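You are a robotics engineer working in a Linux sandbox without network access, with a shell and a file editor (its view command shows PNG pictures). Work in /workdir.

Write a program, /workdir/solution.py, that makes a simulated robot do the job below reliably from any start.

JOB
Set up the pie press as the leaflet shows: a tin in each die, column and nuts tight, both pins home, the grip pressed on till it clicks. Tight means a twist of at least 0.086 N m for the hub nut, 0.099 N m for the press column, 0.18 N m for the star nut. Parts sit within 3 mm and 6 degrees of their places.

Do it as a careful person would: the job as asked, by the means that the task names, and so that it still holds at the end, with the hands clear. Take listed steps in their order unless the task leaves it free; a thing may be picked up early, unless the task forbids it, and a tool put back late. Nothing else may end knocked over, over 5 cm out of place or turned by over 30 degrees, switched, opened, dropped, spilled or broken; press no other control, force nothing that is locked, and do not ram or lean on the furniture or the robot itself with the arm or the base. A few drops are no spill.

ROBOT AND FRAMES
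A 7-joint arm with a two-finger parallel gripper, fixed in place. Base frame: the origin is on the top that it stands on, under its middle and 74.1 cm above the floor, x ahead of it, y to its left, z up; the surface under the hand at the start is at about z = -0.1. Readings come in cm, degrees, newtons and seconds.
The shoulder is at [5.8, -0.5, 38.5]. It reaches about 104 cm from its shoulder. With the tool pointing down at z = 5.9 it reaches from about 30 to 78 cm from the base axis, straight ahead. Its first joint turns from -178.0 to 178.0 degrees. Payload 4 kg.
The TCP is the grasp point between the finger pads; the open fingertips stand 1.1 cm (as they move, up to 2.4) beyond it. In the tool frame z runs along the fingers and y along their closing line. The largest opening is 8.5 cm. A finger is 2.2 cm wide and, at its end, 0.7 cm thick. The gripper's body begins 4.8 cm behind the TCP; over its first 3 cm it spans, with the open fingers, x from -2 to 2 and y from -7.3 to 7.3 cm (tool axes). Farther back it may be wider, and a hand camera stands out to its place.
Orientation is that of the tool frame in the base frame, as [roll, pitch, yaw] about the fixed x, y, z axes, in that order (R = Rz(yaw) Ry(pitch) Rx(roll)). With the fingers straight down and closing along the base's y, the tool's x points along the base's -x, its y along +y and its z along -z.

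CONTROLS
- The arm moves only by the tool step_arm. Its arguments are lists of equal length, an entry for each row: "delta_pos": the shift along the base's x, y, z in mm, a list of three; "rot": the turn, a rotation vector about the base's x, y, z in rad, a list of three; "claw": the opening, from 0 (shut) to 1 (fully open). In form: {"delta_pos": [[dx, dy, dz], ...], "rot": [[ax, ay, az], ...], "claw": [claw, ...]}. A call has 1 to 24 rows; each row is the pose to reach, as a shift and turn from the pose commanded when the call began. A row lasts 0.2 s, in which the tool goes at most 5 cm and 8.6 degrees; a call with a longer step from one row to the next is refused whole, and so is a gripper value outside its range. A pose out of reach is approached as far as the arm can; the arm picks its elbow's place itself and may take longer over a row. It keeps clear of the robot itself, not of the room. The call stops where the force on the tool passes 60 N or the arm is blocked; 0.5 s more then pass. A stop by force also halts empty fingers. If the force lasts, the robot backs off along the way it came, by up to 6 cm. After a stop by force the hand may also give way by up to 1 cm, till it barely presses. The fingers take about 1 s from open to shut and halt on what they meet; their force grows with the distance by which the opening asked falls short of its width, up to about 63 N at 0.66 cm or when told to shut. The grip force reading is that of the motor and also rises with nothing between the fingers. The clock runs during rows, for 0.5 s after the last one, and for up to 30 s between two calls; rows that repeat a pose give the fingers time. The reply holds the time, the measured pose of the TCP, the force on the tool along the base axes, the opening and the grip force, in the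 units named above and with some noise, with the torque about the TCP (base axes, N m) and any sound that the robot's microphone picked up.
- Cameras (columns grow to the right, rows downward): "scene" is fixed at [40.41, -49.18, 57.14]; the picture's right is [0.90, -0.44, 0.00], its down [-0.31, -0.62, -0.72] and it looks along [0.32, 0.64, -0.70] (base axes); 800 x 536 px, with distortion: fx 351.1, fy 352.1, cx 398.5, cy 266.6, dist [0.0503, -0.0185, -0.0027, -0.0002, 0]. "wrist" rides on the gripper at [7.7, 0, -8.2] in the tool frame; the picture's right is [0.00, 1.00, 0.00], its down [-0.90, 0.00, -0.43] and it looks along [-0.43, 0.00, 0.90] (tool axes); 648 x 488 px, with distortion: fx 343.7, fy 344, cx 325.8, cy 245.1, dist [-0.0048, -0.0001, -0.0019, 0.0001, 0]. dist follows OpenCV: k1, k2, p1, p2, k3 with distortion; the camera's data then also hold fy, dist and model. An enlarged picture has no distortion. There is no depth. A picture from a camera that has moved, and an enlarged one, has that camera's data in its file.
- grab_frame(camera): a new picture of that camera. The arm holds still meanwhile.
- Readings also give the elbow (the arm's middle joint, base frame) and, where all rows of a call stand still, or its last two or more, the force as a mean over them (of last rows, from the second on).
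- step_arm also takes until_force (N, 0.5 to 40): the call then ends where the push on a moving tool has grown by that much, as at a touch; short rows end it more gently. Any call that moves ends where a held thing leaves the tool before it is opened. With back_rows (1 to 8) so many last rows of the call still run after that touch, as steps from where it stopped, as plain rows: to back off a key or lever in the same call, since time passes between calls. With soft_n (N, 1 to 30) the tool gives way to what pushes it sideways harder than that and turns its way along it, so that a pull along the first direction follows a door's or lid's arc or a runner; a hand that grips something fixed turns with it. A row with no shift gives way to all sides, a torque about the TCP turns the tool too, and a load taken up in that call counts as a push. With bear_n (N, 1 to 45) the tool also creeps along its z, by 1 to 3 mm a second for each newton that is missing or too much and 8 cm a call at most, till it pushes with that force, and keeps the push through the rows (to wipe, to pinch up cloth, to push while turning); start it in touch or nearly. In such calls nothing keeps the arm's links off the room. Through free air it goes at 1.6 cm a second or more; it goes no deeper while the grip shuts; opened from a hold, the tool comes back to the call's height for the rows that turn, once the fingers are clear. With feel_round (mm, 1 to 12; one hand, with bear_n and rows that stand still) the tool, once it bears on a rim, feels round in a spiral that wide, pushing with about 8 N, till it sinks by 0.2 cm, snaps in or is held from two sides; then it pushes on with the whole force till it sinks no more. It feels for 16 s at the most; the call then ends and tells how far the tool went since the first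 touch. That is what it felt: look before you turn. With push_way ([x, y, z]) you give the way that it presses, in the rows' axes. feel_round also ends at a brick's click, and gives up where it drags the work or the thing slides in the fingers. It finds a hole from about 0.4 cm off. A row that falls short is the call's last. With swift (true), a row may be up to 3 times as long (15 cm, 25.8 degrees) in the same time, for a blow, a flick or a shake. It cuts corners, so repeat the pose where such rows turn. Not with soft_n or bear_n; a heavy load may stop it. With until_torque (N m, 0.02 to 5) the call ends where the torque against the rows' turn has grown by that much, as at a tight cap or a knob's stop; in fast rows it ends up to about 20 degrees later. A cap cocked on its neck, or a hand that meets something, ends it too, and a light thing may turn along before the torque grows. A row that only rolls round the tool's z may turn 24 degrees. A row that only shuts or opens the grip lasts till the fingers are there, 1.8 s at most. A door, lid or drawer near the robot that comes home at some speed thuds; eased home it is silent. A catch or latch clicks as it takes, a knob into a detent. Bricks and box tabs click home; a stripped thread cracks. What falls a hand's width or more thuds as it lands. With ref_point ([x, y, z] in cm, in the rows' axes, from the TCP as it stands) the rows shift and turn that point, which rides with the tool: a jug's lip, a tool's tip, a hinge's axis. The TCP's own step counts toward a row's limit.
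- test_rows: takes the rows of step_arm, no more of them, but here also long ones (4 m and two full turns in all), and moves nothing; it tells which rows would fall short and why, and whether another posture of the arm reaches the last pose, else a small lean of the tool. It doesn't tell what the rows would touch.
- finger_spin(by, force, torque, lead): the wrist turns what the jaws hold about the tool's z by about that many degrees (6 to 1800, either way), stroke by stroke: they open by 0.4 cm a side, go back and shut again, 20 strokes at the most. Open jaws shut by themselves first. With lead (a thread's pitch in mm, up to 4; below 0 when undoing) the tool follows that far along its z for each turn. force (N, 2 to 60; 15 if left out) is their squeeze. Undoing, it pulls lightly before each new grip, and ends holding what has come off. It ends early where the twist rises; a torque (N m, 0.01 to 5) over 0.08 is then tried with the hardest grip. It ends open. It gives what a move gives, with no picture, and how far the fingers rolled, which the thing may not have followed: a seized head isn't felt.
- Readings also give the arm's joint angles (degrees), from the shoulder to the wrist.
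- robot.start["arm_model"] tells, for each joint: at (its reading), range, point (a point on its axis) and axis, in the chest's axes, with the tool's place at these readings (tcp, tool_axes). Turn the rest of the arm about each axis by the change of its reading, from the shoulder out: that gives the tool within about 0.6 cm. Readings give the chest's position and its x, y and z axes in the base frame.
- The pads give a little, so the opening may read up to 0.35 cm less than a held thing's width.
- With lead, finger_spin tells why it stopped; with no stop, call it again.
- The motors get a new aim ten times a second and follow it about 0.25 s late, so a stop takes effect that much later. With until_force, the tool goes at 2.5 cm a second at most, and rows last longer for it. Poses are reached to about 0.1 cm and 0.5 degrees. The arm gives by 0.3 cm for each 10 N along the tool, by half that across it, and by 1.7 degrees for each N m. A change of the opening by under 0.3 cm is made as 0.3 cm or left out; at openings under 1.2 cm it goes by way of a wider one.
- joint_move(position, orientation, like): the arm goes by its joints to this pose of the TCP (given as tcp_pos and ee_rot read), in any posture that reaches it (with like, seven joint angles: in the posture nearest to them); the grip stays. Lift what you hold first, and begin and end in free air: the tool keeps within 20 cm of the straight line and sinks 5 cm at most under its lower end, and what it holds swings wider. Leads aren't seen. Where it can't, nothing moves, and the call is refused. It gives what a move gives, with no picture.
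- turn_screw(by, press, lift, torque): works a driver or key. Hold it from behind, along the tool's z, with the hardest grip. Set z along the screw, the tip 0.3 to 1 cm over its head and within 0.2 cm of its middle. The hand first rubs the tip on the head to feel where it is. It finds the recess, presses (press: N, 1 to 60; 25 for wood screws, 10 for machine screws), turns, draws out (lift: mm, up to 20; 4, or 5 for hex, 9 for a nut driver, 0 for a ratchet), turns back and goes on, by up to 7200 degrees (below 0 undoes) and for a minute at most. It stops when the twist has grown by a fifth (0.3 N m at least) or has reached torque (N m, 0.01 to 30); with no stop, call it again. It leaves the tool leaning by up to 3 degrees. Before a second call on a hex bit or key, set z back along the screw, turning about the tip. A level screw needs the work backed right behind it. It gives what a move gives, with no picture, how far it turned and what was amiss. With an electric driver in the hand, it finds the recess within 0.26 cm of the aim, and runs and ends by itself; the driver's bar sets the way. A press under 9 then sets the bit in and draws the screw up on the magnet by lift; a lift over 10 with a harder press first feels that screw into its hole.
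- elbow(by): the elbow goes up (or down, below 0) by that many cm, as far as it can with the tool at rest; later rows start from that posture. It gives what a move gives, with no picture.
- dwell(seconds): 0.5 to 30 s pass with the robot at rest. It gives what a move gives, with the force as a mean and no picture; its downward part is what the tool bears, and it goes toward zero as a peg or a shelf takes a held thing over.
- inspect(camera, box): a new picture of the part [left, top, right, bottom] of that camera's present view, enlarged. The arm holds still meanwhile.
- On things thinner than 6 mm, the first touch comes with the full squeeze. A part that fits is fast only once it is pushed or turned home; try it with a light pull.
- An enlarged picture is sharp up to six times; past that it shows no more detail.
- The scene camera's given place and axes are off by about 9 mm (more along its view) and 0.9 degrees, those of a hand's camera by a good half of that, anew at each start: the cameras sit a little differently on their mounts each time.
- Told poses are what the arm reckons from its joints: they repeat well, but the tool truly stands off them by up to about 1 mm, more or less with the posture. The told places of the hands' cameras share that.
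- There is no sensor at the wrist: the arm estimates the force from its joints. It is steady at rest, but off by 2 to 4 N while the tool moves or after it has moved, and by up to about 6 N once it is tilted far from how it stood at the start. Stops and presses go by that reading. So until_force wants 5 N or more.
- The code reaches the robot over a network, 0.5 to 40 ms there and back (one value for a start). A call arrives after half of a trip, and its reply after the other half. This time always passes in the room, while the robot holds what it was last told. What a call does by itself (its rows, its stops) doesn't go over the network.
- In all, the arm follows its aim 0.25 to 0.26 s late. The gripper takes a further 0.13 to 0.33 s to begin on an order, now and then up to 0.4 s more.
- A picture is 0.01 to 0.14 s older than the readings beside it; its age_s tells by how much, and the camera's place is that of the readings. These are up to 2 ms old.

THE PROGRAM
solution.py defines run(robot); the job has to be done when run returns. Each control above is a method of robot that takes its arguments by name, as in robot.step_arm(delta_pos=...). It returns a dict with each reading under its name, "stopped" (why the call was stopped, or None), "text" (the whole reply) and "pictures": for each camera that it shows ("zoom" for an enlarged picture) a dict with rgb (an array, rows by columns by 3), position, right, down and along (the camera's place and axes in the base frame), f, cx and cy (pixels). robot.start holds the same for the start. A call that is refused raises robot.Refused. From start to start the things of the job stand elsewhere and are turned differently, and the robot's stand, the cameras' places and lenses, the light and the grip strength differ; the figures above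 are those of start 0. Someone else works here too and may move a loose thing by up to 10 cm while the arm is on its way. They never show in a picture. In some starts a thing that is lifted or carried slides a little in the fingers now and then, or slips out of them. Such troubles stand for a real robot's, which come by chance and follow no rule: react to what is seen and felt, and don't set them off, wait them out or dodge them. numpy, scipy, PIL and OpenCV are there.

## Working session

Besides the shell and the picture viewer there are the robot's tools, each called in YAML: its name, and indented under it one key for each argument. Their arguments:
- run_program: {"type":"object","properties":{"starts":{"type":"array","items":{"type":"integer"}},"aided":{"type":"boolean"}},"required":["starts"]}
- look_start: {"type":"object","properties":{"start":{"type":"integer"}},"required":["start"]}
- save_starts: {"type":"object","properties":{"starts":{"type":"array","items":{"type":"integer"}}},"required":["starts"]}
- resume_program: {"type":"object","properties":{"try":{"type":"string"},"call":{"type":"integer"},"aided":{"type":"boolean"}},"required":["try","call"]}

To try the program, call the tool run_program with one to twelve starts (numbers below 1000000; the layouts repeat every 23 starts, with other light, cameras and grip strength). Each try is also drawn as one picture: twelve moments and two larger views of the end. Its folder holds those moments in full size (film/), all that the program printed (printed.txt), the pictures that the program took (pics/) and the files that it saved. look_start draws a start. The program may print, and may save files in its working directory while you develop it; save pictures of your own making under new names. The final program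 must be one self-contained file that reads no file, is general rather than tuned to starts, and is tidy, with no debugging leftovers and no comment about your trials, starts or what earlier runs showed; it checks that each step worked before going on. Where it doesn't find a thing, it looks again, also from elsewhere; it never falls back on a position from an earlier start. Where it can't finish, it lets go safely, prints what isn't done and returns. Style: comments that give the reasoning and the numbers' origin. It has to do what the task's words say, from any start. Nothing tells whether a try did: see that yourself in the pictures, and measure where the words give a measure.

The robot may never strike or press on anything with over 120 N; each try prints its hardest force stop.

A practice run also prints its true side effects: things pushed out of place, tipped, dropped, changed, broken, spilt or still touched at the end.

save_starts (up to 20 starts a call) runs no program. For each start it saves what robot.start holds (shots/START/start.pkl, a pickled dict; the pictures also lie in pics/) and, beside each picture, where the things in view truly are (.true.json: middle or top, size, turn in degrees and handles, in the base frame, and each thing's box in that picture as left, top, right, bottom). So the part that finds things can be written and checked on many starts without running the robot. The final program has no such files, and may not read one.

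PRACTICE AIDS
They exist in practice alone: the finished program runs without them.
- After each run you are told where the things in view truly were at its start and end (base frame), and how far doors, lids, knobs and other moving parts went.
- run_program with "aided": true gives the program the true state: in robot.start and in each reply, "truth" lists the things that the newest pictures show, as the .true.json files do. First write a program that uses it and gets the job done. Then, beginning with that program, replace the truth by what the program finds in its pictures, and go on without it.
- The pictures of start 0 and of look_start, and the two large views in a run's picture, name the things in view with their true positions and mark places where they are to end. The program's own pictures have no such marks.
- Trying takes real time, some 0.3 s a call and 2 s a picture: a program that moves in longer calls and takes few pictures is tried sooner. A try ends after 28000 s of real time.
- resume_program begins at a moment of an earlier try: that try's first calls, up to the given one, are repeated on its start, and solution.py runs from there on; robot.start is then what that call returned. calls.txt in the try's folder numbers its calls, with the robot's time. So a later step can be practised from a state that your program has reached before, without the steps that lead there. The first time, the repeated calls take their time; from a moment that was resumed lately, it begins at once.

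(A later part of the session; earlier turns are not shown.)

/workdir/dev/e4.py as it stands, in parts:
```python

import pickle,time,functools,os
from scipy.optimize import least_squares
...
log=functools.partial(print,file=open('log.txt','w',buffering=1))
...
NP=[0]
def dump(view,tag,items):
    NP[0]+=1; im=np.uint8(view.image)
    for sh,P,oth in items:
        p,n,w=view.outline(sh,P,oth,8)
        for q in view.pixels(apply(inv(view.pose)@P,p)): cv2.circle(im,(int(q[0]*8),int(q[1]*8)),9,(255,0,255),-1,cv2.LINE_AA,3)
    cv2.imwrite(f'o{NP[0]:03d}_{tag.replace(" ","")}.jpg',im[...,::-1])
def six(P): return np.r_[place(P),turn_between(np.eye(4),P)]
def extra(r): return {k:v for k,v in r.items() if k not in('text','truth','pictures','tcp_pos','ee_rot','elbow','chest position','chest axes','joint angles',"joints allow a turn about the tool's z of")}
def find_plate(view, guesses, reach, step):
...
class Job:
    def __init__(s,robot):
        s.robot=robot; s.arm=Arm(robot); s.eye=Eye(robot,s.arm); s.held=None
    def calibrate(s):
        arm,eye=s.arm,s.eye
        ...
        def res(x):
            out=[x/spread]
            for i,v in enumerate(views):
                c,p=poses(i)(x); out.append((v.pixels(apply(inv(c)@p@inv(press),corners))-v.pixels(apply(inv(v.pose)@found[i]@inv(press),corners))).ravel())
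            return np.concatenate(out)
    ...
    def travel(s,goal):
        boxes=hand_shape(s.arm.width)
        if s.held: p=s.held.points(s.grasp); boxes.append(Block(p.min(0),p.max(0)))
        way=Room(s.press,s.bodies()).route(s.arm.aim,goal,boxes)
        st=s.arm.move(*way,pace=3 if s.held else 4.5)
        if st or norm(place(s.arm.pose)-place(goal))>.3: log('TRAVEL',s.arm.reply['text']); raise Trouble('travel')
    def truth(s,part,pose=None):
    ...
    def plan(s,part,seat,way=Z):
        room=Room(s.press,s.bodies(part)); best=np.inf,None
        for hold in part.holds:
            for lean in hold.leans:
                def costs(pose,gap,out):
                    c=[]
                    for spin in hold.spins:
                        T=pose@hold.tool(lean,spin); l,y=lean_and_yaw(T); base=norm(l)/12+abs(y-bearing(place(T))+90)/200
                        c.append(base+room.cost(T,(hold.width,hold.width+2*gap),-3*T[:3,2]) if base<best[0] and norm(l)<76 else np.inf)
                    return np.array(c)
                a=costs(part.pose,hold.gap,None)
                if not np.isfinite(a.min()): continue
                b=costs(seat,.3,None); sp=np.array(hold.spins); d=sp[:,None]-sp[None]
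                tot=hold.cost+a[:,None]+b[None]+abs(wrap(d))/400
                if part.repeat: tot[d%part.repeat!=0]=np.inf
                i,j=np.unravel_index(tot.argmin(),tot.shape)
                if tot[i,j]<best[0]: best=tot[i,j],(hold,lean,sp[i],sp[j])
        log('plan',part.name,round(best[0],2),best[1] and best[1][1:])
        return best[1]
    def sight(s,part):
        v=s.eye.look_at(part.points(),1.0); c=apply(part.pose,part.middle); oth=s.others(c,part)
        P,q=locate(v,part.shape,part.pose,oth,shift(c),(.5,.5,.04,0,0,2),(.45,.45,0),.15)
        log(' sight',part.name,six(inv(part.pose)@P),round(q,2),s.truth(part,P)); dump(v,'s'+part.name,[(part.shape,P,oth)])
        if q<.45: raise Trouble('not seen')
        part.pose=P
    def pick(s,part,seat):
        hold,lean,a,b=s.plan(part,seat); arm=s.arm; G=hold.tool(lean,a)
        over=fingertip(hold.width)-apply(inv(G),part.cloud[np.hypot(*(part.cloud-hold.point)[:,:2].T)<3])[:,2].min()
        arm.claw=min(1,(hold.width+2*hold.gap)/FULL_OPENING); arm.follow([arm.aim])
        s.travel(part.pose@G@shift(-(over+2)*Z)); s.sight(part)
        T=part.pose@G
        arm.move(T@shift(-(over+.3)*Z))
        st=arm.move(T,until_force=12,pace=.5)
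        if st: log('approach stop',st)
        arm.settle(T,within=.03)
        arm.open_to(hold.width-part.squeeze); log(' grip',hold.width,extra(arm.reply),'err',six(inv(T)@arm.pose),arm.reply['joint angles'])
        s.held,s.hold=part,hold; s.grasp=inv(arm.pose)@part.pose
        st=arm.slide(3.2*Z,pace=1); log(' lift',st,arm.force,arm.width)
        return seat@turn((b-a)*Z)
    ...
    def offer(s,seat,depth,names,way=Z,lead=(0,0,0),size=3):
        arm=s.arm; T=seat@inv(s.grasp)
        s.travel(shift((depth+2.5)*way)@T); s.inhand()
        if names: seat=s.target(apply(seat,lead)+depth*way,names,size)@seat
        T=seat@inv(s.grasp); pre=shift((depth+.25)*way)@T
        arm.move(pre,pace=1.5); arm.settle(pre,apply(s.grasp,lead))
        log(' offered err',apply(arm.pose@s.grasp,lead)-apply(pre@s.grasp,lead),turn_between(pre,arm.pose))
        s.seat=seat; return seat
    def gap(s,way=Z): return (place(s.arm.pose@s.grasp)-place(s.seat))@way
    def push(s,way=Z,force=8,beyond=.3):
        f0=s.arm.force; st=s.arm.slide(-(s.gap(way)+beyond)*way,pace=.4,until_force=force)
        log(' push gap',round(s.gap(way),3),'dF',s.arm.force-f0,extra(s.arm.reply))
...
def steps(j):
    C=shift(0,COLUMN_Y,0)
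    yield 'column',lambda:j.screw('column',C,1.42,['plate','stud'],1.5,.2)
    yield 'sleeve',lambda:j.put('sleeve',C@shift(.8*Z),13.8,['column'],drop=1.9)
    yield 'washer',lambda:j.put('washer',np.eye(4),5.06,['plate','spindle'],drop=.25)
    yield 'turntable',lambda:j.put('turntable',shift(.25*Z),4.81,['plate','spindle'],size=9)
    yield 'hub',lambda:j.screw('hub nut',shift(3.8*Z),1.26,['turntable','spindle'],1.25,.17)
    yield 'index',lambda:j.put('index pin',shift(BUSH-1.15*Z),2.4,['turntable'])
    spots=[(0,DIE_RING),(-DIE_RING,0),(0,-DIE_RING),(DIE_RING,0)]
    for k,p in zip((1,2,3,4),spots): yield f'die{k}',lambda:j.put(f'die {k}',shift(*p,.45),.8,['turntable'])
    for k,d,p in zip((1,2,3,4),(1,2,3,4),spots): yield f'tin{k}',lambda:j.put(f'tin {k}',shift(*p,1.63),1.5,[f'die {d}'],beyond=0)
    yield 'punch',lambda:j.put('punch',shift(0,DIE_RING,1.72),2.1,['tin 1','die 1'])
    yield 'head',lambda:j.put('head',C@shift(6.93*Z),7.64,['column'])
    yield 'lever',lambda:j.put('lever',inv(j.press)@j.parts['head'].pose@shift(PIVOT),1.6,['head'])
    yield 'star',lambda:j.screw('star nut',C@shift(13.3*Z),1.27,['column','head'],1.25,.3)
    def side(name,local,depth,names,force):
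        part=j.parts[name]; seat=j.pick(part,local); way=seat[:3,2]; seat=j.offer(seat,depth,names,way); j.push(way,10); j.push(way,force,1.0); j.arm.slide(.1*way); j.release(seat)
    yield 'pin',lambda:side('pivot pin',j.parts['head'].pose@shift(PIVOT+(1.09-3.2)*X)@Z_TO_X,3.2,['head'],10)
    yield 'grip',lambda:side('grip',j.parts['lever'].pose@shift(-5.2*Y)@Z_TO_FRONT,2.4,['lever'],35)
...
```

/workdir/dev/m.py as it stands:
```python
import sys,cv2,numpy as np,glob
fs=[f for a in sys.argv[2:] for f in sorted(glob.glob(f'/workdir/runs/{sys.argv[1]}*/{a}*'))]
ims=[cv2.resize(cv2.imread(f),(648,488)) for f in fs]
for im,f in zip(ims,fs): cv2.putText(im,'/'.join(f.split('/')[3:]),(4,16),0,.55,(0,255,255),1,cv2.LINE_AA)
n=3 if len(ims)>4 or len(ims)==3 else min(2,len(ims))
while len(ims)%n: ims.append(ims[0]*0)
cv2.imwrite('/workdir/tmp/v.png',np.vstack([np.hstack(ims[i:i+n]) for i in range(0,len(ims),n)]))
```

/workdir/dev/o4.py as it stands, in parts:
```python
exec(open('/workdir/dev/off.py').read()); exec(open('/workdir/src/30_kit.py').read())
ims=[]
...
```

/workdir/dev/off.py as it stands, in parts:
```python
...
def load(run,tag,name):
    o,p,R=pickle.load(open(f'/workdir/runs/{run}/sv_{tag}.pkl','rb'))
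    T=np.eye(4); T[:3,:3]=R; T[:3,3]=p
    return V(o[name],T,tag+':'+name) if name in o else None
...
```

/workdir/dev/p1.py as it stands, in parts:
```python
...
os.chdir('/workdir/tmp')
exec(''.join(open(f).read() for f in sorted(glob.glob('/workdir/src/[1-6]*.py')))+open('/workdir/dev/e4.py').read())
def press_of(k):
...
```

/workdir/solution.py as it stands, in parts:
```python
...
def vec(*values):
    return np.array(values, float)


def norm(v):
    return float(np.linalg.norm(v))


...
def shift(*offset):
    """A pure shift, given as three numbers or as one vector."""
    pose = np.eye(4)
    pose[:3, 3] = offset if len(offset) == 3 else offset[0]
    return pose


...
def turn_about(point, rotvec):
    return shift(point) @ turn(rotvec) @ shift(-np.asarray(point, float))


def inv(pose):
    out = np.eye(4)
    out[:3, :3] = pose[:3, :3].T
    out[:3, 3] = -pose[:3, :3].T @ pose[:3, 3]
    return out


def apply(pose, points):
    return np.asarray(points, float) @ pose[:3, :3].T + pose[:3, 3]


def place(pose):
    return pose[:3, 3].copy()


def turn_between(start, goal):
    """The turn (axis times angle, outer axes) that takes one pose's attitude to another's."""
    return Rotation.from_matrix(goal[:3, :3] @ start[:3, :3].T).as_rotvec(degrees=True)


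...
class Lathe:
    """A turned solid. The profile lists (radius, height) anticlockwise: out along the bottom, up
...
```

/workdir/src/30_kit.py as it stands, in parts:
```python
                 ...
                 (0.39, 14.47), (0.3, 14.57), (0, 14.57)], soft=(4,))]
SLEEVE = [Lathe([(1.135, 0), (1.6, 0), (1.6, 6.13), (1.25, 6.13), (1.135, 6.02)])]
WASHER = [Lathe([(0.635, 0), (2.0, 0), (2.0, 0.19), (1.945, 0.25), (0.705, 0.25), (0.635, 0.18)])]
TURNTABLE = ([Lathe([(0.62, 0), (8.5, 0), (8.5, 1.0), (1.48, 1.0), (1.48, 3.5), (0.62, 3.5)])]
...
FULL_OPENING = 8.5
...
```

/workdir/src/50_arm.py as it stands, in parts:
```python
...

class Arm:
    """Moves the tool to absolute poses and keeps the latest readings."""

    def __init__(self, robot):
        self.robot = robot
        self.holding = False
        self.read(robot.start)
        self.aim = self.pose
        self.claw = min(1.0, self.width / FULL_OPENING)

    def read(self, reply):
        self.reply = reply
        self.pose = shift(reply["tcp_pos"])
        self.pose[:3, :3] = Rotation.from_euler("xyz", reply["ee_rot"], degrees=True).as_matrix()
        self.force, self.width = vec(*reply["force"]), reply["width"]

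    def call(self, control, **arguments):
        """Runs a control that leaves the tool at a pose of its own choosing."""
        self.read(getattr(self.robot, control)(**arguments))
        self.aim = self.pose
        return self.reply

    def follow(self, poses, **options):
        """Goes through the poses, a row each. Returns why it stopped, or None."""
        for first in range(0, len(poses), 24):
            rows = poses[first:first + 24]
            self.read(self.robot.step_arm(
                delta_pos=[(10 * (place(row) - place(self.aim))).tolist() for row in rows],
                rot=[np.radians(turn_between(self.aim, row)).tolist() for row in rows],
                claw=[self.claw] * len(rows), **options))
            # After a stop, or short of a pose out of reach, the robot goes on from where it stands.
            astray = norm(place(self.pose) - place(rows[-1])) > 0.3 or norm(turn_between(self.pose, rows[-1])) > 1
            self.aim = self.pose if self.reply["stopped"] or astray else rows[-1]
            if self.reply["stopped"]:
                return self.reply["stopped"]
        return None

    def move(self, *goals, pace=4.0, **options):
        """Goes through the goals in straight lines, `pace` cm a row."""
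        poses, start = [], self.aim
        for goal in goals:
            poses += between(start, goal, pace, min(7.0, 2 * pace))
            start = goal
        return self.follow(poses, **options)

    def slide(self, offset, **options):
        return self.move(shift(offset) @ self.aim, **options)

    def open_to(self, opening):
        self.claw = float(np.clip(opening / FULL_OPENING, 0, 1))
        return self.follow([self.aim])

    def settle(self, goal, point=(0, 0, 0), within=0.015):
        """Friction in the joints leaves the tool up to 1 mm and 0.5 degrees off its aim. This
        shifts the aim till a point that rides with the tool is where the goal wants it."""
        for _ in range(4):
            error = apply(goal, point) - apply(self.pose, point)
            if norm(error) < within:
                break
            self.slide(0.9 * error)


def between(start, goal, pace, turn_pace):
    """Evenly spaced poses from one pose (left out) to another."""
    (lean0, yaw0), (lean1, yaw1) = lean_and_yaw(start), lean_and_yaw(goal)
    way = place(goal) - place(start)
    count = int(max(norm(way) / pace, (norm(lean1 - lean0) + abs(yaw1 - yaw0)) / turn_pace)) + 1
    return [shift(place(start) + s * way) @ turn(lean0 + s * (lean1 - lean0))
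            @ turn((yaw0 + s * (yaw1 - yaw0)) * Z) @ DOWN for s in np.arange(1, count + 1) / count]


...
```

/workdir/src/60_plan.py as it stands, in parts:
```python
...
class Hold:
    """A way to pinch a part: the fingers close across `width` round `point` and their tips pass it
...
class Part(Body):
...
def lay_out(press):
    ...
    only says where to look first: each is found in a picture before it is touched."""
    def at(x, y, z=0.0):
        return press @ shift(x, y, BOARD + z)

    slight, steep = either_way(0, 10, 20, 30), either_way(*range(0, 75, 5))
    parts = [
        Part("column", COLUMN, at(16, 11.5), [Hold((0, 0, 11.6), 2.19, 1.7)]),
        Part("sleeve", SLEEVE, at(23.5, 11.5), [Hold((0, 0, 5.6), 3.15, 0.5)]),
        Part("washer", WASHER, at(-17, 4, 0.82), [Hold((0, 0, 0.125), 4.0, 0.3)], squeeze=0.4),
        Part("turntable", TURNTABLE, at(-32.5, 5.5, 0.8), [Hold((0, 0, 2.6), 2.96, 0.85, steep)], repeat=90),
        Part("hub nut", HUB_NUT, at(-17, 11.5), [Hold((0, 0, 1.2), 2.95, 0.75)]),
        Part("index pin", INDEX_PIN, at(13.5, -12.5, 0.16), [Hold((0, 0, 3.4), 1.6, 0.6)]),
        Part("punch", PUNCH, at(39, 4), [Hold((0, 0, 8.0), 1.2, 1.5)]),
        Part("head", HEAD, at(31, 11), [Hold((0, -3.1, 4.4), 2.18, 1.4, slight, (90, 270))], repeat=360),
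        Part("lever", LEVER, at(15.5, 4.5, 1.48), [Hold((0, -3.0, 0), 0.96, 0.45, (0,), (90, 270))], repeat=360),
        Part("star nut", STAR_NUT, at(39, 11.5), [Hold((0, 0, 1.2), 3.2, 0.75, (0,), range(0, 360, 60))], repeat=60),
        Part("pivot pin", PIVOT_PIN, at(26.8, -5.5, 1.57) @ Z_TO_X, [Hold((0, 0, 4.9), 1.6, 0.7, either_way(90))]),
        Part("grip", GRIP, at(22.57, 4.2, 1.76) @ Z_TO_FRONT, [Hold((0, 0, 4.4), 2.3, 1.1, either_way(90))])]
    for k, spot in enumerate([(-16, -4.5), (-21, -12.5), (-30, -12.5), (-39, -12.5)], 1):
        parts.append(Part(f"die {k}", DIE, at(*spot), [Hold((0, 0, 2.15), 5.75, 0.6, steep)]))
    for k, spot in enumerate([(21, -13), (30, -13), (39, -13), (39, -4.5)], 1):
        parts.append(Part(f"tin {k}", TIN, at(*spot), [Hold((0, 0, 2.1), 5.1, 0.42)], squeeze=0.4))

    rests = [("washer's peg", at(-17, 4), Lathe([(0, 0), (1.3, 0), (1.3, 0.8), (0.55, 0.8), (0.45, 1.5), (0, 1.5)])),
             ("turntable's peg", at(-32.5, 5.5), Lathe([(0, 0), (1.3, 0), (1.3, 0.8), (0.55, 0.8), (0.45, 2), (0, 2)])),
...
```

run_program:
  starts: [0]
  aided: true

```text
start 0: the program ran to its end; ended at 79 s after 101 calls; force stops 0; side effects: none; picture: runs/015_start0/film.png
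truly, at the start (base frame, cm): thrust washer middle [70.9, -26.1, 2.3], turned 130.0 degrees; turntable middle [79.7, -38.9, 3.9], turned 130.0 degrees; index pin middle [63.8, 7.9, 3.7], turned 130.0 degrees; pie die middle [97.7, -32.2, 2.7], turned 130.0 degrees; pie tin middle [47.7, 27.7, 2.5], turned 130.0 degrees; pie die middle [91.9, -25.4, 2.7], turned 130.0 degrees; pie tin middle [53.5, 20.8, 2.5], turned 130.0 degrees; pie die middle [86.1, -18.5, 2.7], turned 130.0 degrees; pie tin middle [59.4, 13.9, 2.5], turned 130.0 degrees; pie die middle [76.7, -19.8, 2.7], turned 130.0 degrees; pie tin middle [41.2, 22.2, 2.5], turned 130.0 degrees; column sleeve middle [39.0, 0.0, 4.5], turned 130.0 degrees; press punch middle [34.8, 16.7, 6.2], turned 130.0 degrees; press head middle [36.9, 8.0, 4.6], turned 130.0 degrees; press lever middle [52.2, 0.6, 2.9], turned 130.0 degrees; pivot pin middle [48.3, 15.4, 3.0], turned 20.0 degrees
truly, at the end (base frame, cm): thrust washer middle [70.9, -26.1, 2.3], turned 130.0 degrees; turntable middle [79.7, -38.9, 3.9], turned 130.0 degrees; pie die middle [97.7, -32.2, 2.7], turned 130.0 degrees; pie tin middle [47.7, 27.7, 2.5], turned 130.0 degrees; pie die middle [91.9, -25.4, 2.7], turned 130.0 degrees; pie tin middle [53.5, 20.8, 2.5], turned 130.0 degrees; pie die middle [86.1, -18.5, 2.7], turned 130.0 degrees; pie tin middle [59.4, 13.9, 2.5], turned 130.0 degrees; pie die middle [76.7, -19.8, 2.7], turned 130.0 degrees; pie tin middle [41.2, 22.2, 2.5], turned 130.0 degrees; column sleeve middle [39.0, 0.0, 4.5], turned 130.0 degrees; press punch middle [34.8, 16.7, 6.2], turned 130.0 degrees; press head middle [36.9, 8.0, 4.6], turned 130.0 degrees; press lever middle [52.2, 0.6, 2.9], turned 130.0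 degrees; pivot pin middle [48.3, 15.4, 3.0], turned 20.0 degrees; hub nut middle [65.2, -30.9, 2.3], turned 130.0 degrees
```

```bash
cd /workdir && python3 -c "
import pickle,numpy as np
np.set_printoptions(precision=2,suppress=True,linewidth=200)
o=pickle.load(open('runs/015_start0/st.pkl','rb'))
for i,k in enumerate('xyz'):
    print(k); print(np.int32(np.round(100*o[k][:,[i,3,4,5]].T))); print(o[k][:,9+i].round(1))
print(o['hold']);print(o['down'])"
```

```text
x
[[  2   5   7  10  12  15  17  20  17  15  12  10   7   5   2   0  -2  -5  -7 -10 -12 -15 -12 -10  -7  -5  -2   0]
 [  0   0   0   0  10  10  15  14  14  14  14  14   1   2   2   2   1   2  -7  -6  -6  -6  -7  -6  -6  -6  -1  -1]
 [ -1  -1  -1  -1  -6  -6   4   3   3   3   3   3  -2  -1  -1  -1  -1  -1   3   3   3   3   3   3   3   3   1   1]
 [  0   0   0   0  -1  -1   1  -2  -1  -1  -1  -1  -2  -2  -2  -2  -2  -2  -1   0   0   0   0   0   0   0  -1   2]]
[-1.6 -1.6 -1.6 -1.6 -1.  -1.  -1.2 -1.2 -1.2 -1.2 -1.1 -1.2 -1.4 -1.4 -1.3 -1.4 -1.4 -1.4 -0.4 -0.4 -0.4 -0.4 -0.4 -0.4 -0.4 -0.4 -0.2 -0.1]
y
[[  3   5   8  10  13  15  18  20  18  15  13  10   8   5   3   0  -3  -5  -8 -10 -13 -15 -13 -10  -8  -5  -3   0]
 [ -1  -1   1   0   0   0   0   0   0   0   2  -3  -2  -2   1   1  -4  -4  -4   1   1   1   1   1   1   8  -2  -1]
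 [  1   1  11  10  10  24  22  22  22  22  16   8  10  10   2   6  -5  -4  -4 -17 -15 -15 -15 -15 -16  -7  -3  -3]
 [  2   1   1   0   0  -1   0  -1  -1  -1   1   1   2   1   2   4   3   4   3   4   3   4   4   4   4   3   1   2]]
[-1.5 -1.5 -1.  -1.  -1.  -1.  -1.  -1.  -0.9 -1.  -0.4 -1.  -1.  -1.   0.2 -0.4 -0.5 -0.5 -0.5  0.5  0.5  0.5  0.5  0.5  0.5 -0.1 -0.8 -0.8]
z
[[  2   5   7  10  12  15  17  20  17  15  12  10   7   5   2   0  -2  -5  -7 -10 -12 -15 -12 -10  -7  -5  -2   0]
 [ -1  -1  -1  -2  -2  -2  -2  -2  -2  -2  -2  -2  -2  -2  -2  -2  -2  -2   0   0   0   0   0   0   0   0  -2  -3]
 [ -4  -4  -3  -2  -2  -2  -2  -2  -2  -2  -2  -2  -2  -2  -1  -2  -2  -1  -3  -3  -3  -2  -2  -3  -3  -2  -4  -4]
 [  1   1   1  12  11  11  11  11  11  11  11  11  11   1   2   2   2   2  -9 -10  -9  -9  -9  -9  -9  -9   2   2]]
[0.8 0.9 0.8 1.  1.  0.9 1.  1.  1.  1.  1.  1.  1.1 0.7 0.7 0.7 0.6 0.7 1.  1.2 1.2 1.2 1.2 1.2 1.1 1.2 0.1 0.1]
[[ 0.    0.    0.   -0.03 -0.04  0.02  0.02  0.1  -0.1  -0.4  -1.1   2.5 ]
 [ 0.    0.    0.   -0.02 -0.02  0.    0.03  0.2  -0.1  -0.3  -0.5   2.1 ]
 [ 0.    0.    0.   -0.02 -0.02  0.01  0.03  0.2  -0.1  -0.2  -0.5   2.1 ]
 [ 0.    0.    0.   -0.02 -0.02  0.01  0.03  0.2  -0.1  -0.2  -0.5   2.1 ]
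 [ 0.    0.    0.   -0.02 -0.02  0.01  0.03  0.2  -0.1  -0.2  -0.5   2.2 ]]
[[ 0.    0.   -0.3  -0.04 -0.03 -0.33 -0.05  0.31 -0.1   0.   -1.2   2.4 ]
 [ 0.    0.   -0.6  -0.03 -0.02 -0.67 -0.05  0.31 -0.1   1.   -1.3   3.  ]
 [ 0.    0.   -0.9   0.02  0.   -0.92  0.03  0.2  -0.1   0.1  -1.4   1.8 ]
 [ 0.    0.   -1.2  -0.01  0.03 -1.24  0.03  0.2  -0.1  -0.3  -0.3   1.5 ]
 [ 0.    0.   -1.5  -0.03  0.05 -1.55  0.05  0.3  -0.1   0.   -0.4   3.2 ]
 [ 0.    0.   -1.8  -0.02  0.05 -1.74  0.03  0.2  -0.1  -1.   -0.1   1.7 ]
 [ 0.    0.   -2.1  -0.03  0.02 -2.06  0.04  0.2  -0.2  -0.3  -1.2   2.2 ]
 [ 0.    0.   -2.4  -0.01  0.03 -2.4   0.05  0.3  -0.1  -0.7  -1.9   3.7 ]]
```

```bash
cd /workdir
python3 - <<'EOF'
s=open('src/50_arm.py').read()
a=s.index("class Arm:"); b=s.index("def between(")
s=s[:a]+'''class Arm:
    """Moves the tool to absolute poses and keeps the latest readings. Rows count from the pose last
    commanded, which the robot does not tell; `aim` is this program's reckoning of it."""

    def __init__(self, robot):
        self.robot = robot
        self.read(robot.start)
        self.aim, self.samples = self.pose, 1
        self.claw = min(1.0, self.width / FULL_OPENING)

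    def read(self, reply):
        self.reply = reply
        self.pose = shift(reply["tcp_pos"])
        self.pose[:3, :3] = Rotation.from_euler("xyz", reply["ee_rot"], degrees=True).as_matrix()
        self.force, self.width = vec(*reply["force"]), reply["width"]

    def call(self, control, **arguments):
        """Runs a control that leaves the tool at a pose of its own choosing."""
        self.read(getattr(self.robot, control)(**arguments))
        self.aim, self.samples = self.pose, 1
        return self.reply

    def follow(self, poses, **options):
        """Goes through the poses, a row each. Returns why it stopped, or None."""
        for first in range(0, len(poses), 24):
            rows = poses[first:first + 24]
            self.read(self.robot.step_arm(
                delta_pos=[(10 * (place(row) - place(self.aim))).tolist() for row in rows],
                rot=[np.radians(turn_between(self.aim, row)).tolist() for row in rows],
                claw=[self.claw] * len(rows), **options))
            self.aim = rows[-1]
            # After a stop, or short of a pose out of reach, the robot goes on from where it stands.
            if self.reply["stopped"] or "out of reach" in self.reply["text"]:
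                self.aim, self.samples = self.pose, 0
            if self.reply["stopped"]:
                return self.reply["stopped"]
        return None

    def move(self, *goals, pace=4.0, **options):
        """Goes through the goals in straight lines, `pace` cm a row."""
        poses, start = [], self.aim
        for goal in goals:
            poses += between(start, goal, pace, min(7.0, 2 * pace))
            start = goal
        return self.follow(poses, **options)

    def slide(self, offset, **options):
        return self.move(shift(offset) @ self.aim, **options)

    def glide(self, *goals, pace=4.0):
        """A move that ends in free air. There the tool lands within 0.5 mm of the commanded pose,
        so the mean of such landings corrects the reckoning."""
        stopped = self.move(*goals, pace=pace)
        miss, twist = place(self.pose) - place(self.aim), turn_between(self.aim, self.pose)
        self.samples = min(self.samples + 1, 6) if norm(miss) < 0.16 and norm(twist) < 0.7 else 1
        self.aim = shift(miss / self.samples) @ turn_about(place(self.aim), twist / self.samples) @ self.aim
        return stopped

    def open_to(self, opening):
        self.claw = float(np.clip(opening / FULL_OPENING, 0, 1))
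        return self.follow([self.aim])


'''+s[b:]
open('src/50_arm.py','w').write(s)
s=open('src/30_kit.py').read()
s=s.replace("WASHER = [Lathe([(0.635, 0), (2.0, 0), (2.0, 0.19), (1.945, 0.25), (0.705, 0.25), (0.635, 0.18)])]","WASHER = [Lathe([(0.635, 0.05), (2.0, 0.05), (2.0, 0.25), (1.95, 0.3), (0.69, 0.3), (0.635, 0.25)], soft=(0, 3, 5))]")
s=s.replace("(1.6, 6.13), (1.25, 6.13), (1.135, 6.02)","(1.6, 6.16), (1.25, 6.2), (1.135, 6.08)")
open('src/30_kit.py','w').write(s)
s=open('src/60_plan.py').read()
s=s.replace("at(-17, 4, 0.82), [Hold((0, 0, 0.125), 4.0, 0.3)]","at(-17, 4, 0.8), [Hold((0, 0, 0.15), 4.0, 0.55)]").replace("at(13.5, -12.5, 0.16)","at(13.5, -12.5, 0.2)").replace("at(15.5, 4.5, 1.48)","at(15.5, 4.5, 1.5)").replace("at(26.8, -5.5, 1.57)","at(26.8, -5.5, 1.6)")
open('src/60_plan.py','w').write(s)
s=open('dev/e4.py').read()
s=s.replace("""        st=s.arm.move(*way,pace=3 if s.held else 4.5)
""","""        st=s.arm.glide(*way,pace=3 if s.held else 4.5)
        if not st and norm(place(s.arm.pose)-place(goal))>.15: log(' travel miss',six(inv(goal)@s.arm.pose),extra(s.arm.reply)); st=s.arm.glide(goal)
""")
s=s.replace("        arm.settle(T,within=.03)\n","").replace("arm.move(T@shift(-(over+.3)*Z))","arm.glide(T@shift(-(over+.3)*Z))")
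s=s.replace("arm.move(pre,pace=1.5); arm.settle(pre,apply(s.grasp,lead))","arm.glide(pre,pace=1.5)")
s=s.replace("st=s.arm.slide(-(s.gap(way)+beyond)*way,pace=.4,until_force=force)","st=s.arm.move(shift(-beyond*way)@s.seat@inv(s.grasp),pace=.4,until_force=force)")
s=s.replace("(.5,.5,.04,0,0,2)","(.5,.5,0,0,0,2)")
s=s.replace("    cv2.imwrite(f'o{NP","    v=copy.copy(view); v.image=np.uint8(v.image); v.smooth=v.maps=None; v.hand=(ARM[0].width,v.hand[1]); pickle.dump((v.__dict__,[P for _,P,_ in items],{n:p.pose for n,p in JOB[0].parts.items()}),open(f'v{NP[0]:03d}_{tag.replace(\" \",\"\")}.pkl','wb'))\n    cv2.imwrite(f'o{NP")
s=s.replace("import pickle,time","ARM=[];JOB=[]\nimport copy,pickle,time").replace("s.held=None\n    def calibrate","s.held=None; ARM.append(s.arm); JOB.append(s)\n    def calibrate")
s=s.replace("def extra(r): return {k:v for k,v in r.items() if k not in(","def extra(r): return {k:(v[:48] if isinstance(v,str) else v) for k,v in r.items() if v is not None and not k.startswith('stopped in') and k not in('mean force','torque',")
s=s.replace("5.06,['plate','spindle'],drop=.25)","5.06,['plate','spindle'],drop=.5)").replace("shift(.25*Z),4.81","shift(.3*Z),4.76").replace("BUSH-1.15*Z","BUSH-1.1*Z").replace("shift(*p,.45)","shift(*p,.5)").replace("shift(*p,1.63)","shift(*p,1.7)").replace("DIE_RING,1.72","DIE_RING,1.76").replace("6.93*Z),7.64","7.0*Z),7.6").replace("13.3*Z),1.27","13.4*Z),1.2")
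s=s.replace("best[1] and best[1][1:]","best[1] and list(map(int,best[1][1:]))")
open('dev/e4.py','w').write(s)
EOF
cat > dev/res.sh <<'EOF'
#!/bin/bash
# usage: res.sh RUNDIR STATE UNTIL  -> builds solution.py, prints the call to resume from
cd /workdir; d=$(ls -d runs/$1*|head -1)
(cat src/[1-6]*.py dev/e4.py; echo "RESUME='/workdir/$d/state_$2.pkl'; UNTIL='$3'") > solution.py
t=$(grep "=== state $2 " $d/log.txt | awk '{print $5}'); echo $d $t; awk -v t=$t '$2>=t-0.11&&$2<=t+0.11' $d/calls.txt
EOF
chmod +x dev/res.sh; dev/res.sh 014 sleeve turntable
```

```text
runs/014_start0 197.6
65 197.6 s step_arm
```

resume_program:
  try: "014_start0"
  call: 65
  aided: true

```text
start 0: the program crashed; ended at 231 s after 20 calls; force stops 0; side effects: none; picture: runs/016_start0/film.png
truly, at the start (base frame, cm): thrust washer middle [70.9, -26.1, 2.3], turned 130.0 degrees; turntable middle [79.7, -38.9, 3.9], turned 130.0 degrees; index pin middle [63.8, 7.9, 3.7], turned 130.0 degrees; pie die middle [97.7, -32.2, 2.7], turned 130.0 degrees; pie tin middle [47.7, 27.7, 2.5], turned 130.0 degrees; pie die middle [91.9, -25.4, 2.7], turned 130.0 degrees; pie tin middle [53.5, 20.8, 2.5], turned 130.0 degrees; pie die middle [86.1, -18.5, 2.7], turned 130.0 degrees; pie tin middle [59.4, 13.9, 2.5], turned 130.0 degrees; pie die middle [76.7, -19.8, 2.7], turned 130.0 degrees; pie tin middle [41.2, 22.2, 2.5], turned 130.0 degrees; column sleeve middle [39.0, 0.0, 4.5], turned 130.0 degrees; press punch middle [34.8, 16.7, 6.2], turned 130.0 degrees; press head middle [36.9, 8.0, 4.6], turned 130.0 degrees; press lever middle [52.2, 0.6, 2.9], turned 130.0 degrees; pivot pin middle [48.3, 15.4, 3.0], turned 20.0 degrees
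truly, at the end (base frame, cm): thrust washer middle [63.0, -10.6, 3.3], turned 133.0 degrees; turntable middle [79.7, -38.9, 3.9], turned 130.0 degrees; index pin middle [63.8, 7.9, 3.7], turned 130.0 degrees; pie die middle [97.7, -32.2, 2.7], turned 130.0 degrees; pie tin middle [47.7, 27.7, 2.5], turned 130.0 degrees; pie die middle [91.9, -25.4, 2.7], turned 130.0 degrees; pie tin middle [53.5, 20.8, 2.5], turned 130.0 degrees; pie tin middle [59.4, 13.9, 2.5], turned 130.0 degrees; pie die middle [76.7, -19.8, 2.7], turned 130.0 degrees; pie tin middle [41.2, 22.2, 2.5], turned 130.0 degrees; column sleeve middle [54.0, -18.2, 7.1], turned 109.0 degrees; press punch middle [34.8, 16.7, 6.2], turned 130.0 degrees; press head middle [36.9, 8.0, 4.6], turned 130.0 degrees; press lever middle [52.2, 0.6, 2.9], turned 130.0 degrees; pivot pin middle [48.2, 15.4, 3.0], turned 41.0 degrees; hub nut middle [65.2, -30.9, 2.3], turned 130.0 degrees
Traceback (most recent call last):
  File "solution.py", line 1007, in run
    t=time.time(); f(); j.done.append(n); j.arm.follow([j.arm.aim]); log(' real',round(time.time()-t)); j.save(n)
                   ~^^
  File "solution.py", line 984, in <lambda>
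    yield 'turntable',lambda:j.put('turntable',shift(.3*Z),4.76,['plate','spindle'],size=9)
                             ~~~~~^^^^^^^^^^^^^^^^^^^^^^^^^^^^^^^^^^^^^^^^^^^^^^^^^^^^^^^^^
  File "solution.py", line 972, in put
    part=s.parts[name]; seat=s.pick(part,s.press@shift(drop*Z)@local); seat=s.offer(seat,depth-drop,names,size=size); s.push(beyond=0 if drop else beyond); s.release(shift(-drop*Z)@seat)
                             ~~~~~~^^^^^^^^^^^^^^^^^^^^^^^^^^^^^^^^^^
  File "solution.py", line 930, in pick
    s.travel(part.pose@G@shift(-(over+2)*Z)); s.sight(part)
    ~~~~~~~~^^^^^^^^^^^^^^^^^^^^^^^^^^^^^^^^
  File "solution.py", line 895, in travel
    if st or norm(place(s.arm.pose)-place(goal))>.3: log('TRAVEL',s.arm.reply['text']); raise Trouble('travel')
                                                                                        ^^^^^^^^^^^^^^^^^^^^^^^
<run_path>.Trouble: travel
```

```bash
cd /workdir; cat runs/016*/log.txt; python3 dev/m.py 016 o002 o004 o005 o006 o007 o008
```

```text
plan washer 1.95 [0, 120, 130]
 travel miss [ 0.    0.18 -0.17 -0.3   0.4   0.29] {'t': 203.2, 'force': [-0.7, -0.7, 2.3], 'width': 5.15, 'grasp_force': 0.1}
 sight washer [0.03 0.07 0.   0.   0.   4.09] 0.87 truth d=[-0.08 -0.07 -0.07] tilt 0 yaw 130.0
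 grip 4.0 {'t': 207.8, 'force': [-1.4, 0.6, 3.3], 'width': 3.91, 'grasp_force': 18.1} err [-0.06  0.04 -0.06 -0.3  -0.1  -0.12] [-27.0, 78.5, -19.0, 36.3, 20.3, 66.9, 89.6]
 lift None [-0.8 -1.1  0.5] 3.91
 inhand [-0.01  0.02  0.02  0.39 -0.22  0.  ] 0.87 3.91 truth d=[-0.06 -0.05  0.03] tilt 1 yaw 136.0
 target [ 0.04 -0.04  0.01] [0.0, 0.79]
 offered err [-0.08 -0.01 -0.08] [-0.02 -0.01  0.18]
 push gap 0.0 dF [ 0.9 -0.8  1.1] {'t': 215.6, 'force': [-0.1, -1.4, 3.7], 'width': 3.91, 'grasp_force': 17.2}
 open {'t': 216.7, 'force': [-0.8, -1.9, 1.9], 'width': 4.65, 'grasp_force': 0.0}
 check washer [-0.02  0.04 -0.06  0.23  0.   10.  ] 0.92 truth d=[-0.12 -0.09  0.06] tilt 0 yaw 133.0
 real 28
=== state washer t 218.9
plan turntable 4.92 [25, 180, 180]
 travel miss [-0.33  0.07 -0.25 -0.16 -0.2   0.08] {'t': 230.4, 'force': [-4.2, 0.4, 2.4], 'width': 4.12, 'grasp_force': 0.7}
TRAVEL t: 231.1
tcp_pos: [78.03, -36.88, 9.71]
ee_rot: [179.9, 25.1, 130.5]
force: [-2.9, 0.6, 0.8]
torque: [0.1, -0.3, 0.12]
width: 4.12
grasp_force: 0.1
joint angles: [-29.6, 75.2, -22.9, 40.2, 43.2, 48.4, 134.0]
elbow: [41.01, -20.6, 49.49]
joints allow a turn about the tool's z of: [340.0, -40.0]
chest position: [-0.01, -0.01, 38.48]
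chest axes: [[1.0, 0.0, 0.0], [0.0, 1.0, 0.0], [0.0, 0.0, 1.0]]
```

View /workdir/tmp/v.png

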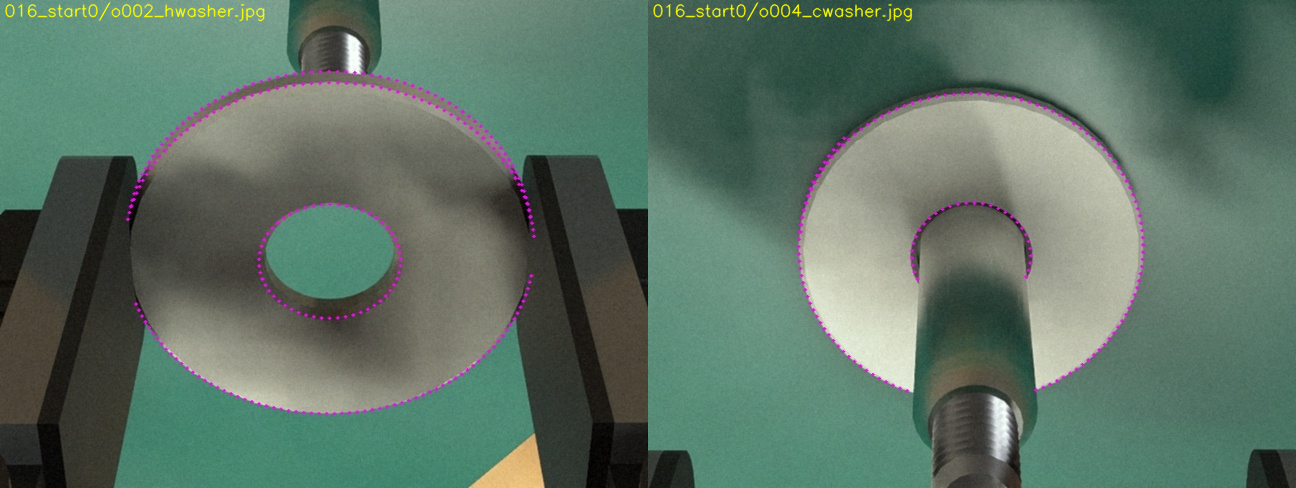

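```bash
cd /workdir && python3 - <<'EOF'
s=open('src/50_arm.py').read()
s=s.replace('''        """A move that ends in free air. There the tool lands within 0.5 mm of the commanded pose,
        so the mean of such landings corrects the reckoning."""
        stopped = self.move(*goals, pace=pace)
''','''        """A move that comes to rest in free air, which takes three more rows. There the tool lands
        within 1 mm of the commanded pose, so the mean of such landings corrects the reckoning."""
        stopped = self.move(*goals, *[goals[-1]] * 3, pace=pace)
''')
open('src/50_arm.py','w').write(s)
s=open('dev/e4.py').read()
s=s.replace("        t=time.time(); f(); j.done","        t=time.time()\n        try: f()\n        except Exception: import traceback; log(traceback.format_exc()[-500:]); return\n        j.done")
open('dev/e4.py','w').write(s)
EOF
dev/res.sh 016 washer die4
```

```text
runs/016_start0 218.9
82 218.9 s step_arm
```

resume_program:
  try: "016_start0"
  call: 82
  aided: true

```text
start 0: the program ran to its end; ended at 601 s after 121 calls; force stops 0; side effects: none; picture: runs/017_start0/film.png
truly, at the start (base frame, cm): thrust washer middle [70.9, -26.1, 2.3], turned 130.0 degrees; turntable middle [79.7, -38.9, 3.9], turned 130.0 degrees; index pin middle [63.8, 7.9, 3.7], turned 130.0 degrees; pie die middle [97.7, -32.2, 2.7], turned 130.0 degrees; pie tin middle [47.7, 27.7, 2.5], turned 130.0 degrees; pie die middle [91.9, -25.4, 2.7], turned 130.0 degrees; pie tin middle [53.5, 20.8, 2.5], turned 130.0 degrees; pie die middle [86.1, -18.5, 2.7], turned 130.0 degrees; pie tin middle [59.4, 13.9, 2.5], turned 130.0 degrees; pie die middle [76.7, -19.8, 2.7], turned 130.0 degrees; pie tin middle [41.2, 22.2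, 2.5], turned 130.0 degrees; column sleeve middle [39.0, 0.0, 4.5], turned 130.0 degrees; press punch middle [34.8, 16.7, 6.2], turned 130.0 degrees; press head middle [36.9, 8.0, 4.6], turned 130.0 degrees; press lever middle [52.2, 0.6, 2.9], turned 130.0 degrees; pivot pin middle [48.3, 15.4, 3.0], turned 20.0 degrees
truly, at the end (base frame, cm): turntable middle [62.9, -10.5, 5.2], turned 131.0 degrees; index pin middle [63.5, -3.5, 4.2], turned 134.0 degrees; pie die middle [59.4, -6.5, 4.9], turned 130.0 degrees; pie tin middle [47.7, 27.7, 2.5], turned 130.0 degrees; pie die middle [67.0, -6.9, 4.9], turned 58.0 degrees; pie tin middle [53.5, 20.8, 2.5], turned 130.0 degrees; pie die middle [66.5, -14.5, 4.9], turned 105.0 degrees; pie tin middle [59.4, 13.9, 2.5], turned 130.0 degrees; pie die middle [58.9, -14.0, 4.9], turned 72.0 degrees; column sleeve middle [54.0, -18.1, 7.1], turned 109.0 degrees; press punch middle [34.8, 16.7, 6.2], turned 130.0 degrees; press head middle [36.9, 8.0, 4.6], turned 130.0 degrees; press lever middle [52.2, 0.6, 2.9], turned 130.0 degrees; hub nut middle [63.0, -10.5, 8.0], turned 151.0 degrees; press column middle [54.0, -18.1, 10.5], turned 121.0 degrees; star nut middle [29.0, 11.9, 2.3], turned 130.0 degrees
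```

```bash
cd /workdir; cat runs/017*/log.txt
```

```text
plan turntable 4.92 [25, 180, 180]
 sight turntable [0.06 0.15 0.   0.   0.   0.06] 0.8 truth d=[-0.06 -0.03 -0.03] tilt 0 yaw 130.0
 grip 2.96 {'t': 236.8, 'force': [-4.9, 0.6, 1.5], 'width': 3.01, 'grasp_force': 60.7} err [ 0.02  0.02  0.04  0.28 -0.   -0.04] [-28.7, 82.0, -23.4, 30.4, 42.4, 50.3, 138.0]
 lift None [-4.3 -0.5 -3.5] 3.01
 inhand [ 0.02  0.01  0.07  0.2   0.05 -0.04] 0.9 3.01 truth d=[-0.05 -0.11  0.05] tilt 0 yaw 130.0
 target [ 0.02 -0.01 -0.02] [0.87, 0.0]
 offered err [-0.06  0.05 -0.03] [-0.05 -0.02  0.  ]
 push gap 0.013 dF [-0.3  1.4  0.4] {'stopped': 'stopped in row 14: the force on the tool changed', 't': 250.3, 'force': [-3.8, 1.4, -0.1], 'width': 3.01, 'grasp_force': 61.4}
 open {'t': 251.4, 'force': [-3.9, 1.2, 2.4], 'width': 3.53, 'grasp_force': 0.0}
 check turntable [-0.08 -0.01  0.32  0.21  0.04  0.  ] 0.93 truth d=[-0.05 -0.04 -0.  ] tilt 0 yaw 130.0
 real 41
=== state turntable t 253.7
plan hub nut 0.62 [0, 110, 130]
 sight hub nut [0.05 0.06 0.   0.   0.   0.02] 0.61 truth d=[-0.05 -0.1   0.02] tilt 0 yaw 130.0
 grip 2.95 {'t': 265.6, 'force': [-0.9, -0.9, 2.8], 'width': 2.88, 'grasp_force': 47.5} err [-0.05 -0.01  0.02 -0.4   0.1   0.31] [-34.3, 73.0, -18.4, 50.3, 20.5, 58.9, 78.2]
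 lift None [-1.1 -0.7 -0.6] 2.88
 inhand [-0.05 -0.02  0.07 -0.01  0.39  0.  ] 0.65 2.88 truth d=[ 0.02 -0.1   0.1 ] tilt 0 yaw 150.0
 target [0.02 0.05 0.02] [0.78, 0.45]
 offered err [0.01 0.01 0.06] [ 0.17 -0.14 -0.18]
 push gap 0.799 dF [-1.2 -0.6  1.3] {'stopped': 'stopped in row 4: the force on the tool changed ', 't': 273.4, 'force': [-1.7, -0.5, 2.8], 'width': 2.88, 'grasp_force': 47.1}
 spin gap 0.56 {'t': 341.4, 'force': [-0.8, -0.5, 2.2], 'width': 4.37, 'grasp_force': 0.0, 'fingers rolled': 1000.0, 'strokes': 6} [11.9, 61.7, 44.8, 78.5, -46.7, 58.4, -158.3]
 spin gap 0.47 {'t': 401.8, 'force': [-0.2, -1.5, -0.1], 'width': 4.25, 'grasp_force': 0.1, 'fingers rolled': 720.0, 'strokes': 5} [12.1, 62.4, 45.4, 77.3, -46.4, 59.8, -159.3]
 spin gap 0.389 {'stopped': 'the twist at the wrist rose to the torque asked ', 't': 455.4, 'force': [-0.7, -0.2, 0.9], 'width': 4.28, 'grasp_force': 0.0, 'fingers rolled': 425.0, 'strokes': 5} [-4.4, 56.1, 11.0, 76.0, -10.9, 49.7, -32.3]
 open {'t': 456.5, 'force': [-0.7, -0.2, 0.9], 'width': 3.56, 'grasp_force': 0.0}
 check hub nut [-0.04 -0.04  3.83 -0.42  0.84 21.63] 0.61 truth d=[-0.03 -0.09  0.14] tilt 0 yaw 151.0
 real 372
=== state hub t 458.7
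plan index pin 0.72 [0, 140, 140]
 sight index pin [-0.11 -0.11  0.    0.    0.    0.  ] 0.93 
 grip 1.6 {'t': 471.7, 'force': [-1.3, -1.1, 2.1], 'width': 1.55, 'grasp_force': 45.8} err [ 0.01  0.06  0.    0.1   0.1  -0.01] [-3.3, 61.7, -21.2, 75.1, 25.3, 47.9, 65.7]
 lift None [-1.1 -0.6  0.6] 1.55
 inhand [ 0.03  0.04 -0.05  0.12  0.09 -0.  ] 0.74 1.55 truth d=[-0.03 -0.11 -0.03] tilt 0 yaw 131.0
 target [0.05 0.01 0.04] [0.94]
 offered err [0.03 0.05 0.  ] [0.09 0.12 0.  ]
 push gap -0.14 dF [0.  0.  2.6] {'t': 479.3, 'force': [-0.8, -1.0, 5.1], 'width': 1.55, 'grasp_force': 46.4}
 open {'t': 480.4, 'force': [0.3, -0.4, 1.6], 'width': 2.23, 'grasp_force': 0.1}
 check index pin [ 4.86 -4.94 -1.04  0.25  0.13 -0.  ] 0.8 truth d=[-0.06 -0.1   0.01] tilt 0 yaw 131.0
 real 22
=== state index t 482.6
plan die 1 2.31 [10, 160, 100]
 sight die 1 [-0.06  0.04  0.    0.    0.   -0.02] 0.78 truth d=[ 0.04 -0.04 -0.02] tilt 0 yaw 130.0
 grip 5.75 {'t': 498.9, 'force': [-1.8, -0.5, 3.2], 'width': 5.89, 'grasp_force': 61.0} err [ 0.02 -0.02  0.02  0.06  0.1  -0.23] [-17.3, 79.7, -21.7, 33.5, 32.8, 65.3, 111.5]
 lift None [-1.8 -0.7  0. ] 5.89
 inhand [-0.03 -0.04  0.01  0.17 -0.12 -0.03] 0.82 5.89 truth d=[ 0.02 -0.04  0.07] tilt 0 yaw 70.0
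 target [-0.05  0.09  0.02] [0.93]
 offered err [ 0.01 -0.02 -0.02] [0.17 0.08 0.08]
 push gap -0.116 dF [ 1.7 -0.7  3.1] {'t': 508.8, 'force': [-0.2, -1.4, 3.3], 'width': 5.89, 'grasp_force': 60.9}
 open {'t': 510.2, 'force': [-1.4, -0.4, 1.7], 'width': 6.39, 'grasp_force': 0.0}
 check die 1 [  0.08   5.31   0.38  -0.37  -0.46 -59.99] 0.85 truth d=[ 0.02 -0.04  0.04] tilt 0 yaw 70.0
 real 33
=== state die1 t 512.4
plan die 2 4.75 [20, 210, 180]
 sight die 2 [-0.05  0.1   0.    0.    0.   -3.39] 0.65 truth d=[-0.09 -0.09 -0.02] tilt 0 yaw 130.0
 grip 5.75 {'t': 531.4, 'force': [-2.1, -0.4, 1.0], 'width': 5.8, 'grasp_force': 61.0} err [ 0.01 -0.03  0.02 -0.13  0.   -0.09] [-18.0, 84.6, -34.0, 27.4, 44.1, 54.2, 155.7]
 lift None [-1.1  0.2  0.5] 5.8
 inhand [-0.1  -0.04  0.11  0.11 -0.02 -0.04] 0.71 5.8 truth d=[ 0.07 -0.05  0.1 ] tilt 0 yaw 103.0
 target [-0.09 -0.01  0.01] [0.7]
 offered err [-0.05  0.01  0.02] [ 0.12  0.14 -0.05]
 push gap -0.159 dF [-1.1 -1.3  2.7] {'t': 539.5, 'force': [-3.3, -2.2, 2.9], 'width': 5.8, 'grasp_force': 60.9}
 open {'t': 540.6, 'force': [-2.6, -0.5, 2.4], 'width': 6.45, 'grasp_force': 0.1}
 check die 2 [ -5.36  -0.05   0.45  -0.14  -1.15 -29.99] 0.75 truth d=[ 0.   -0.   -0.02] tilt 1 yaw 103.0
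 real 35
=== state die2 t 542.8
plan die 3 8.3 [35, 210, 140]
 sight die 3 [-0.01  0.16  0.    0.    0.    3.37] 0.53 truth d=[-0.14 -0.09 -0.02] tilt 0 yaw 130.0
 grip 5.75 {'t': 555.9, 'force': [-3.5, 0.1, 2.4], 'width': 5.67, 'grasp_force': 48.1} err [-0.01  0.05  0.01 -0.22  0.   -0.03] [-24.0, 88.8, -40.6, 26.9, 52.9, 36.8, 164.0]
 lift None [-2.4 -0.4  1. ] 5.67
 inhand [-0.16  0.06  0.18  0.15 -0.01 -0.1 ] 0.78 5.67 truth d=[ 0.13 -0.15  0.08] tilt 0 yaw 57.0
 target [ 0.05 -0.1   0.01] [0.68]
 offered err [ 0.01  0.04 -0.03] [-0.01  0.18 -0.03]
 push gap -0.103 dF [-0.7  0.4  3.4] {'t': 567.2, 'force': [-6.9, 0.0, 3.8], 'width': 5.67, 'grasp_force': 48.1}
 open {'t': 568.3, 'force': [-5.9, -0.2, 1.2], 'width': 6.35, 'grasp_force': 0.1}
 check die 3 [  0.02  -5.5    0.39   0.59  -0.5  -69.97] 0.79 truth d=[-0.06 -0.01  0.04] tilt 0 yaw 56.0
 real 34
=== state die3 t 570.5
plan die 4 12.86 [-55, 30, 30]
 sight die 4 [-0.11  0.2   0.    0.    0.   -0.22] 0.83 truth d=[ 0.02 -0.12 -0.02] tilt 0 yaw 130.0
 grip 5.75 {'t': 585.7, 'force': [-4.0, -0.1, 2.7], 'width': 5.77, 'grasp_force': 61.4} err [-0.    0.02 -0.   -0.06 -0.    0.04] [-21.8, 96.0, -18.0, 18.3, 35.9, 12.2, -18.4]
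 lift None [-3.9  0.6  0.3] 5.77
 inhand [-0.05  0.03  0.07 -0.13  0.22 -0.19] 0.81 5.77 truth d=[ 0.   -0.06  0.09] tilt 0 yaw 130.0
 target [-0.01 -0.06 -0.  ] [0.46]
 offered err [-0.04  0.02 -0.03] [-0.07  0.32  0.16]
 push gap -0.144 dF [0.3 0.4 4.2] {'t': 596.7, 'force': [-3.9, 0.1, 7.1], 'width': 5.77, 'grasp_force': 61.3}
 open {'t': 598.6, 'force': [-2.8, 0.1, 3.0], 'width': 6.35, 'grasp_force': 0.0}
 check die 4 [ 5.33  0.06  0.5   0.5  -0.48  0.04] 0.89 truth d=[ 0.01 -0.03 -0.07] tilt 0 yaw 130.0
 real 37
=== state die4 t 600.8
```

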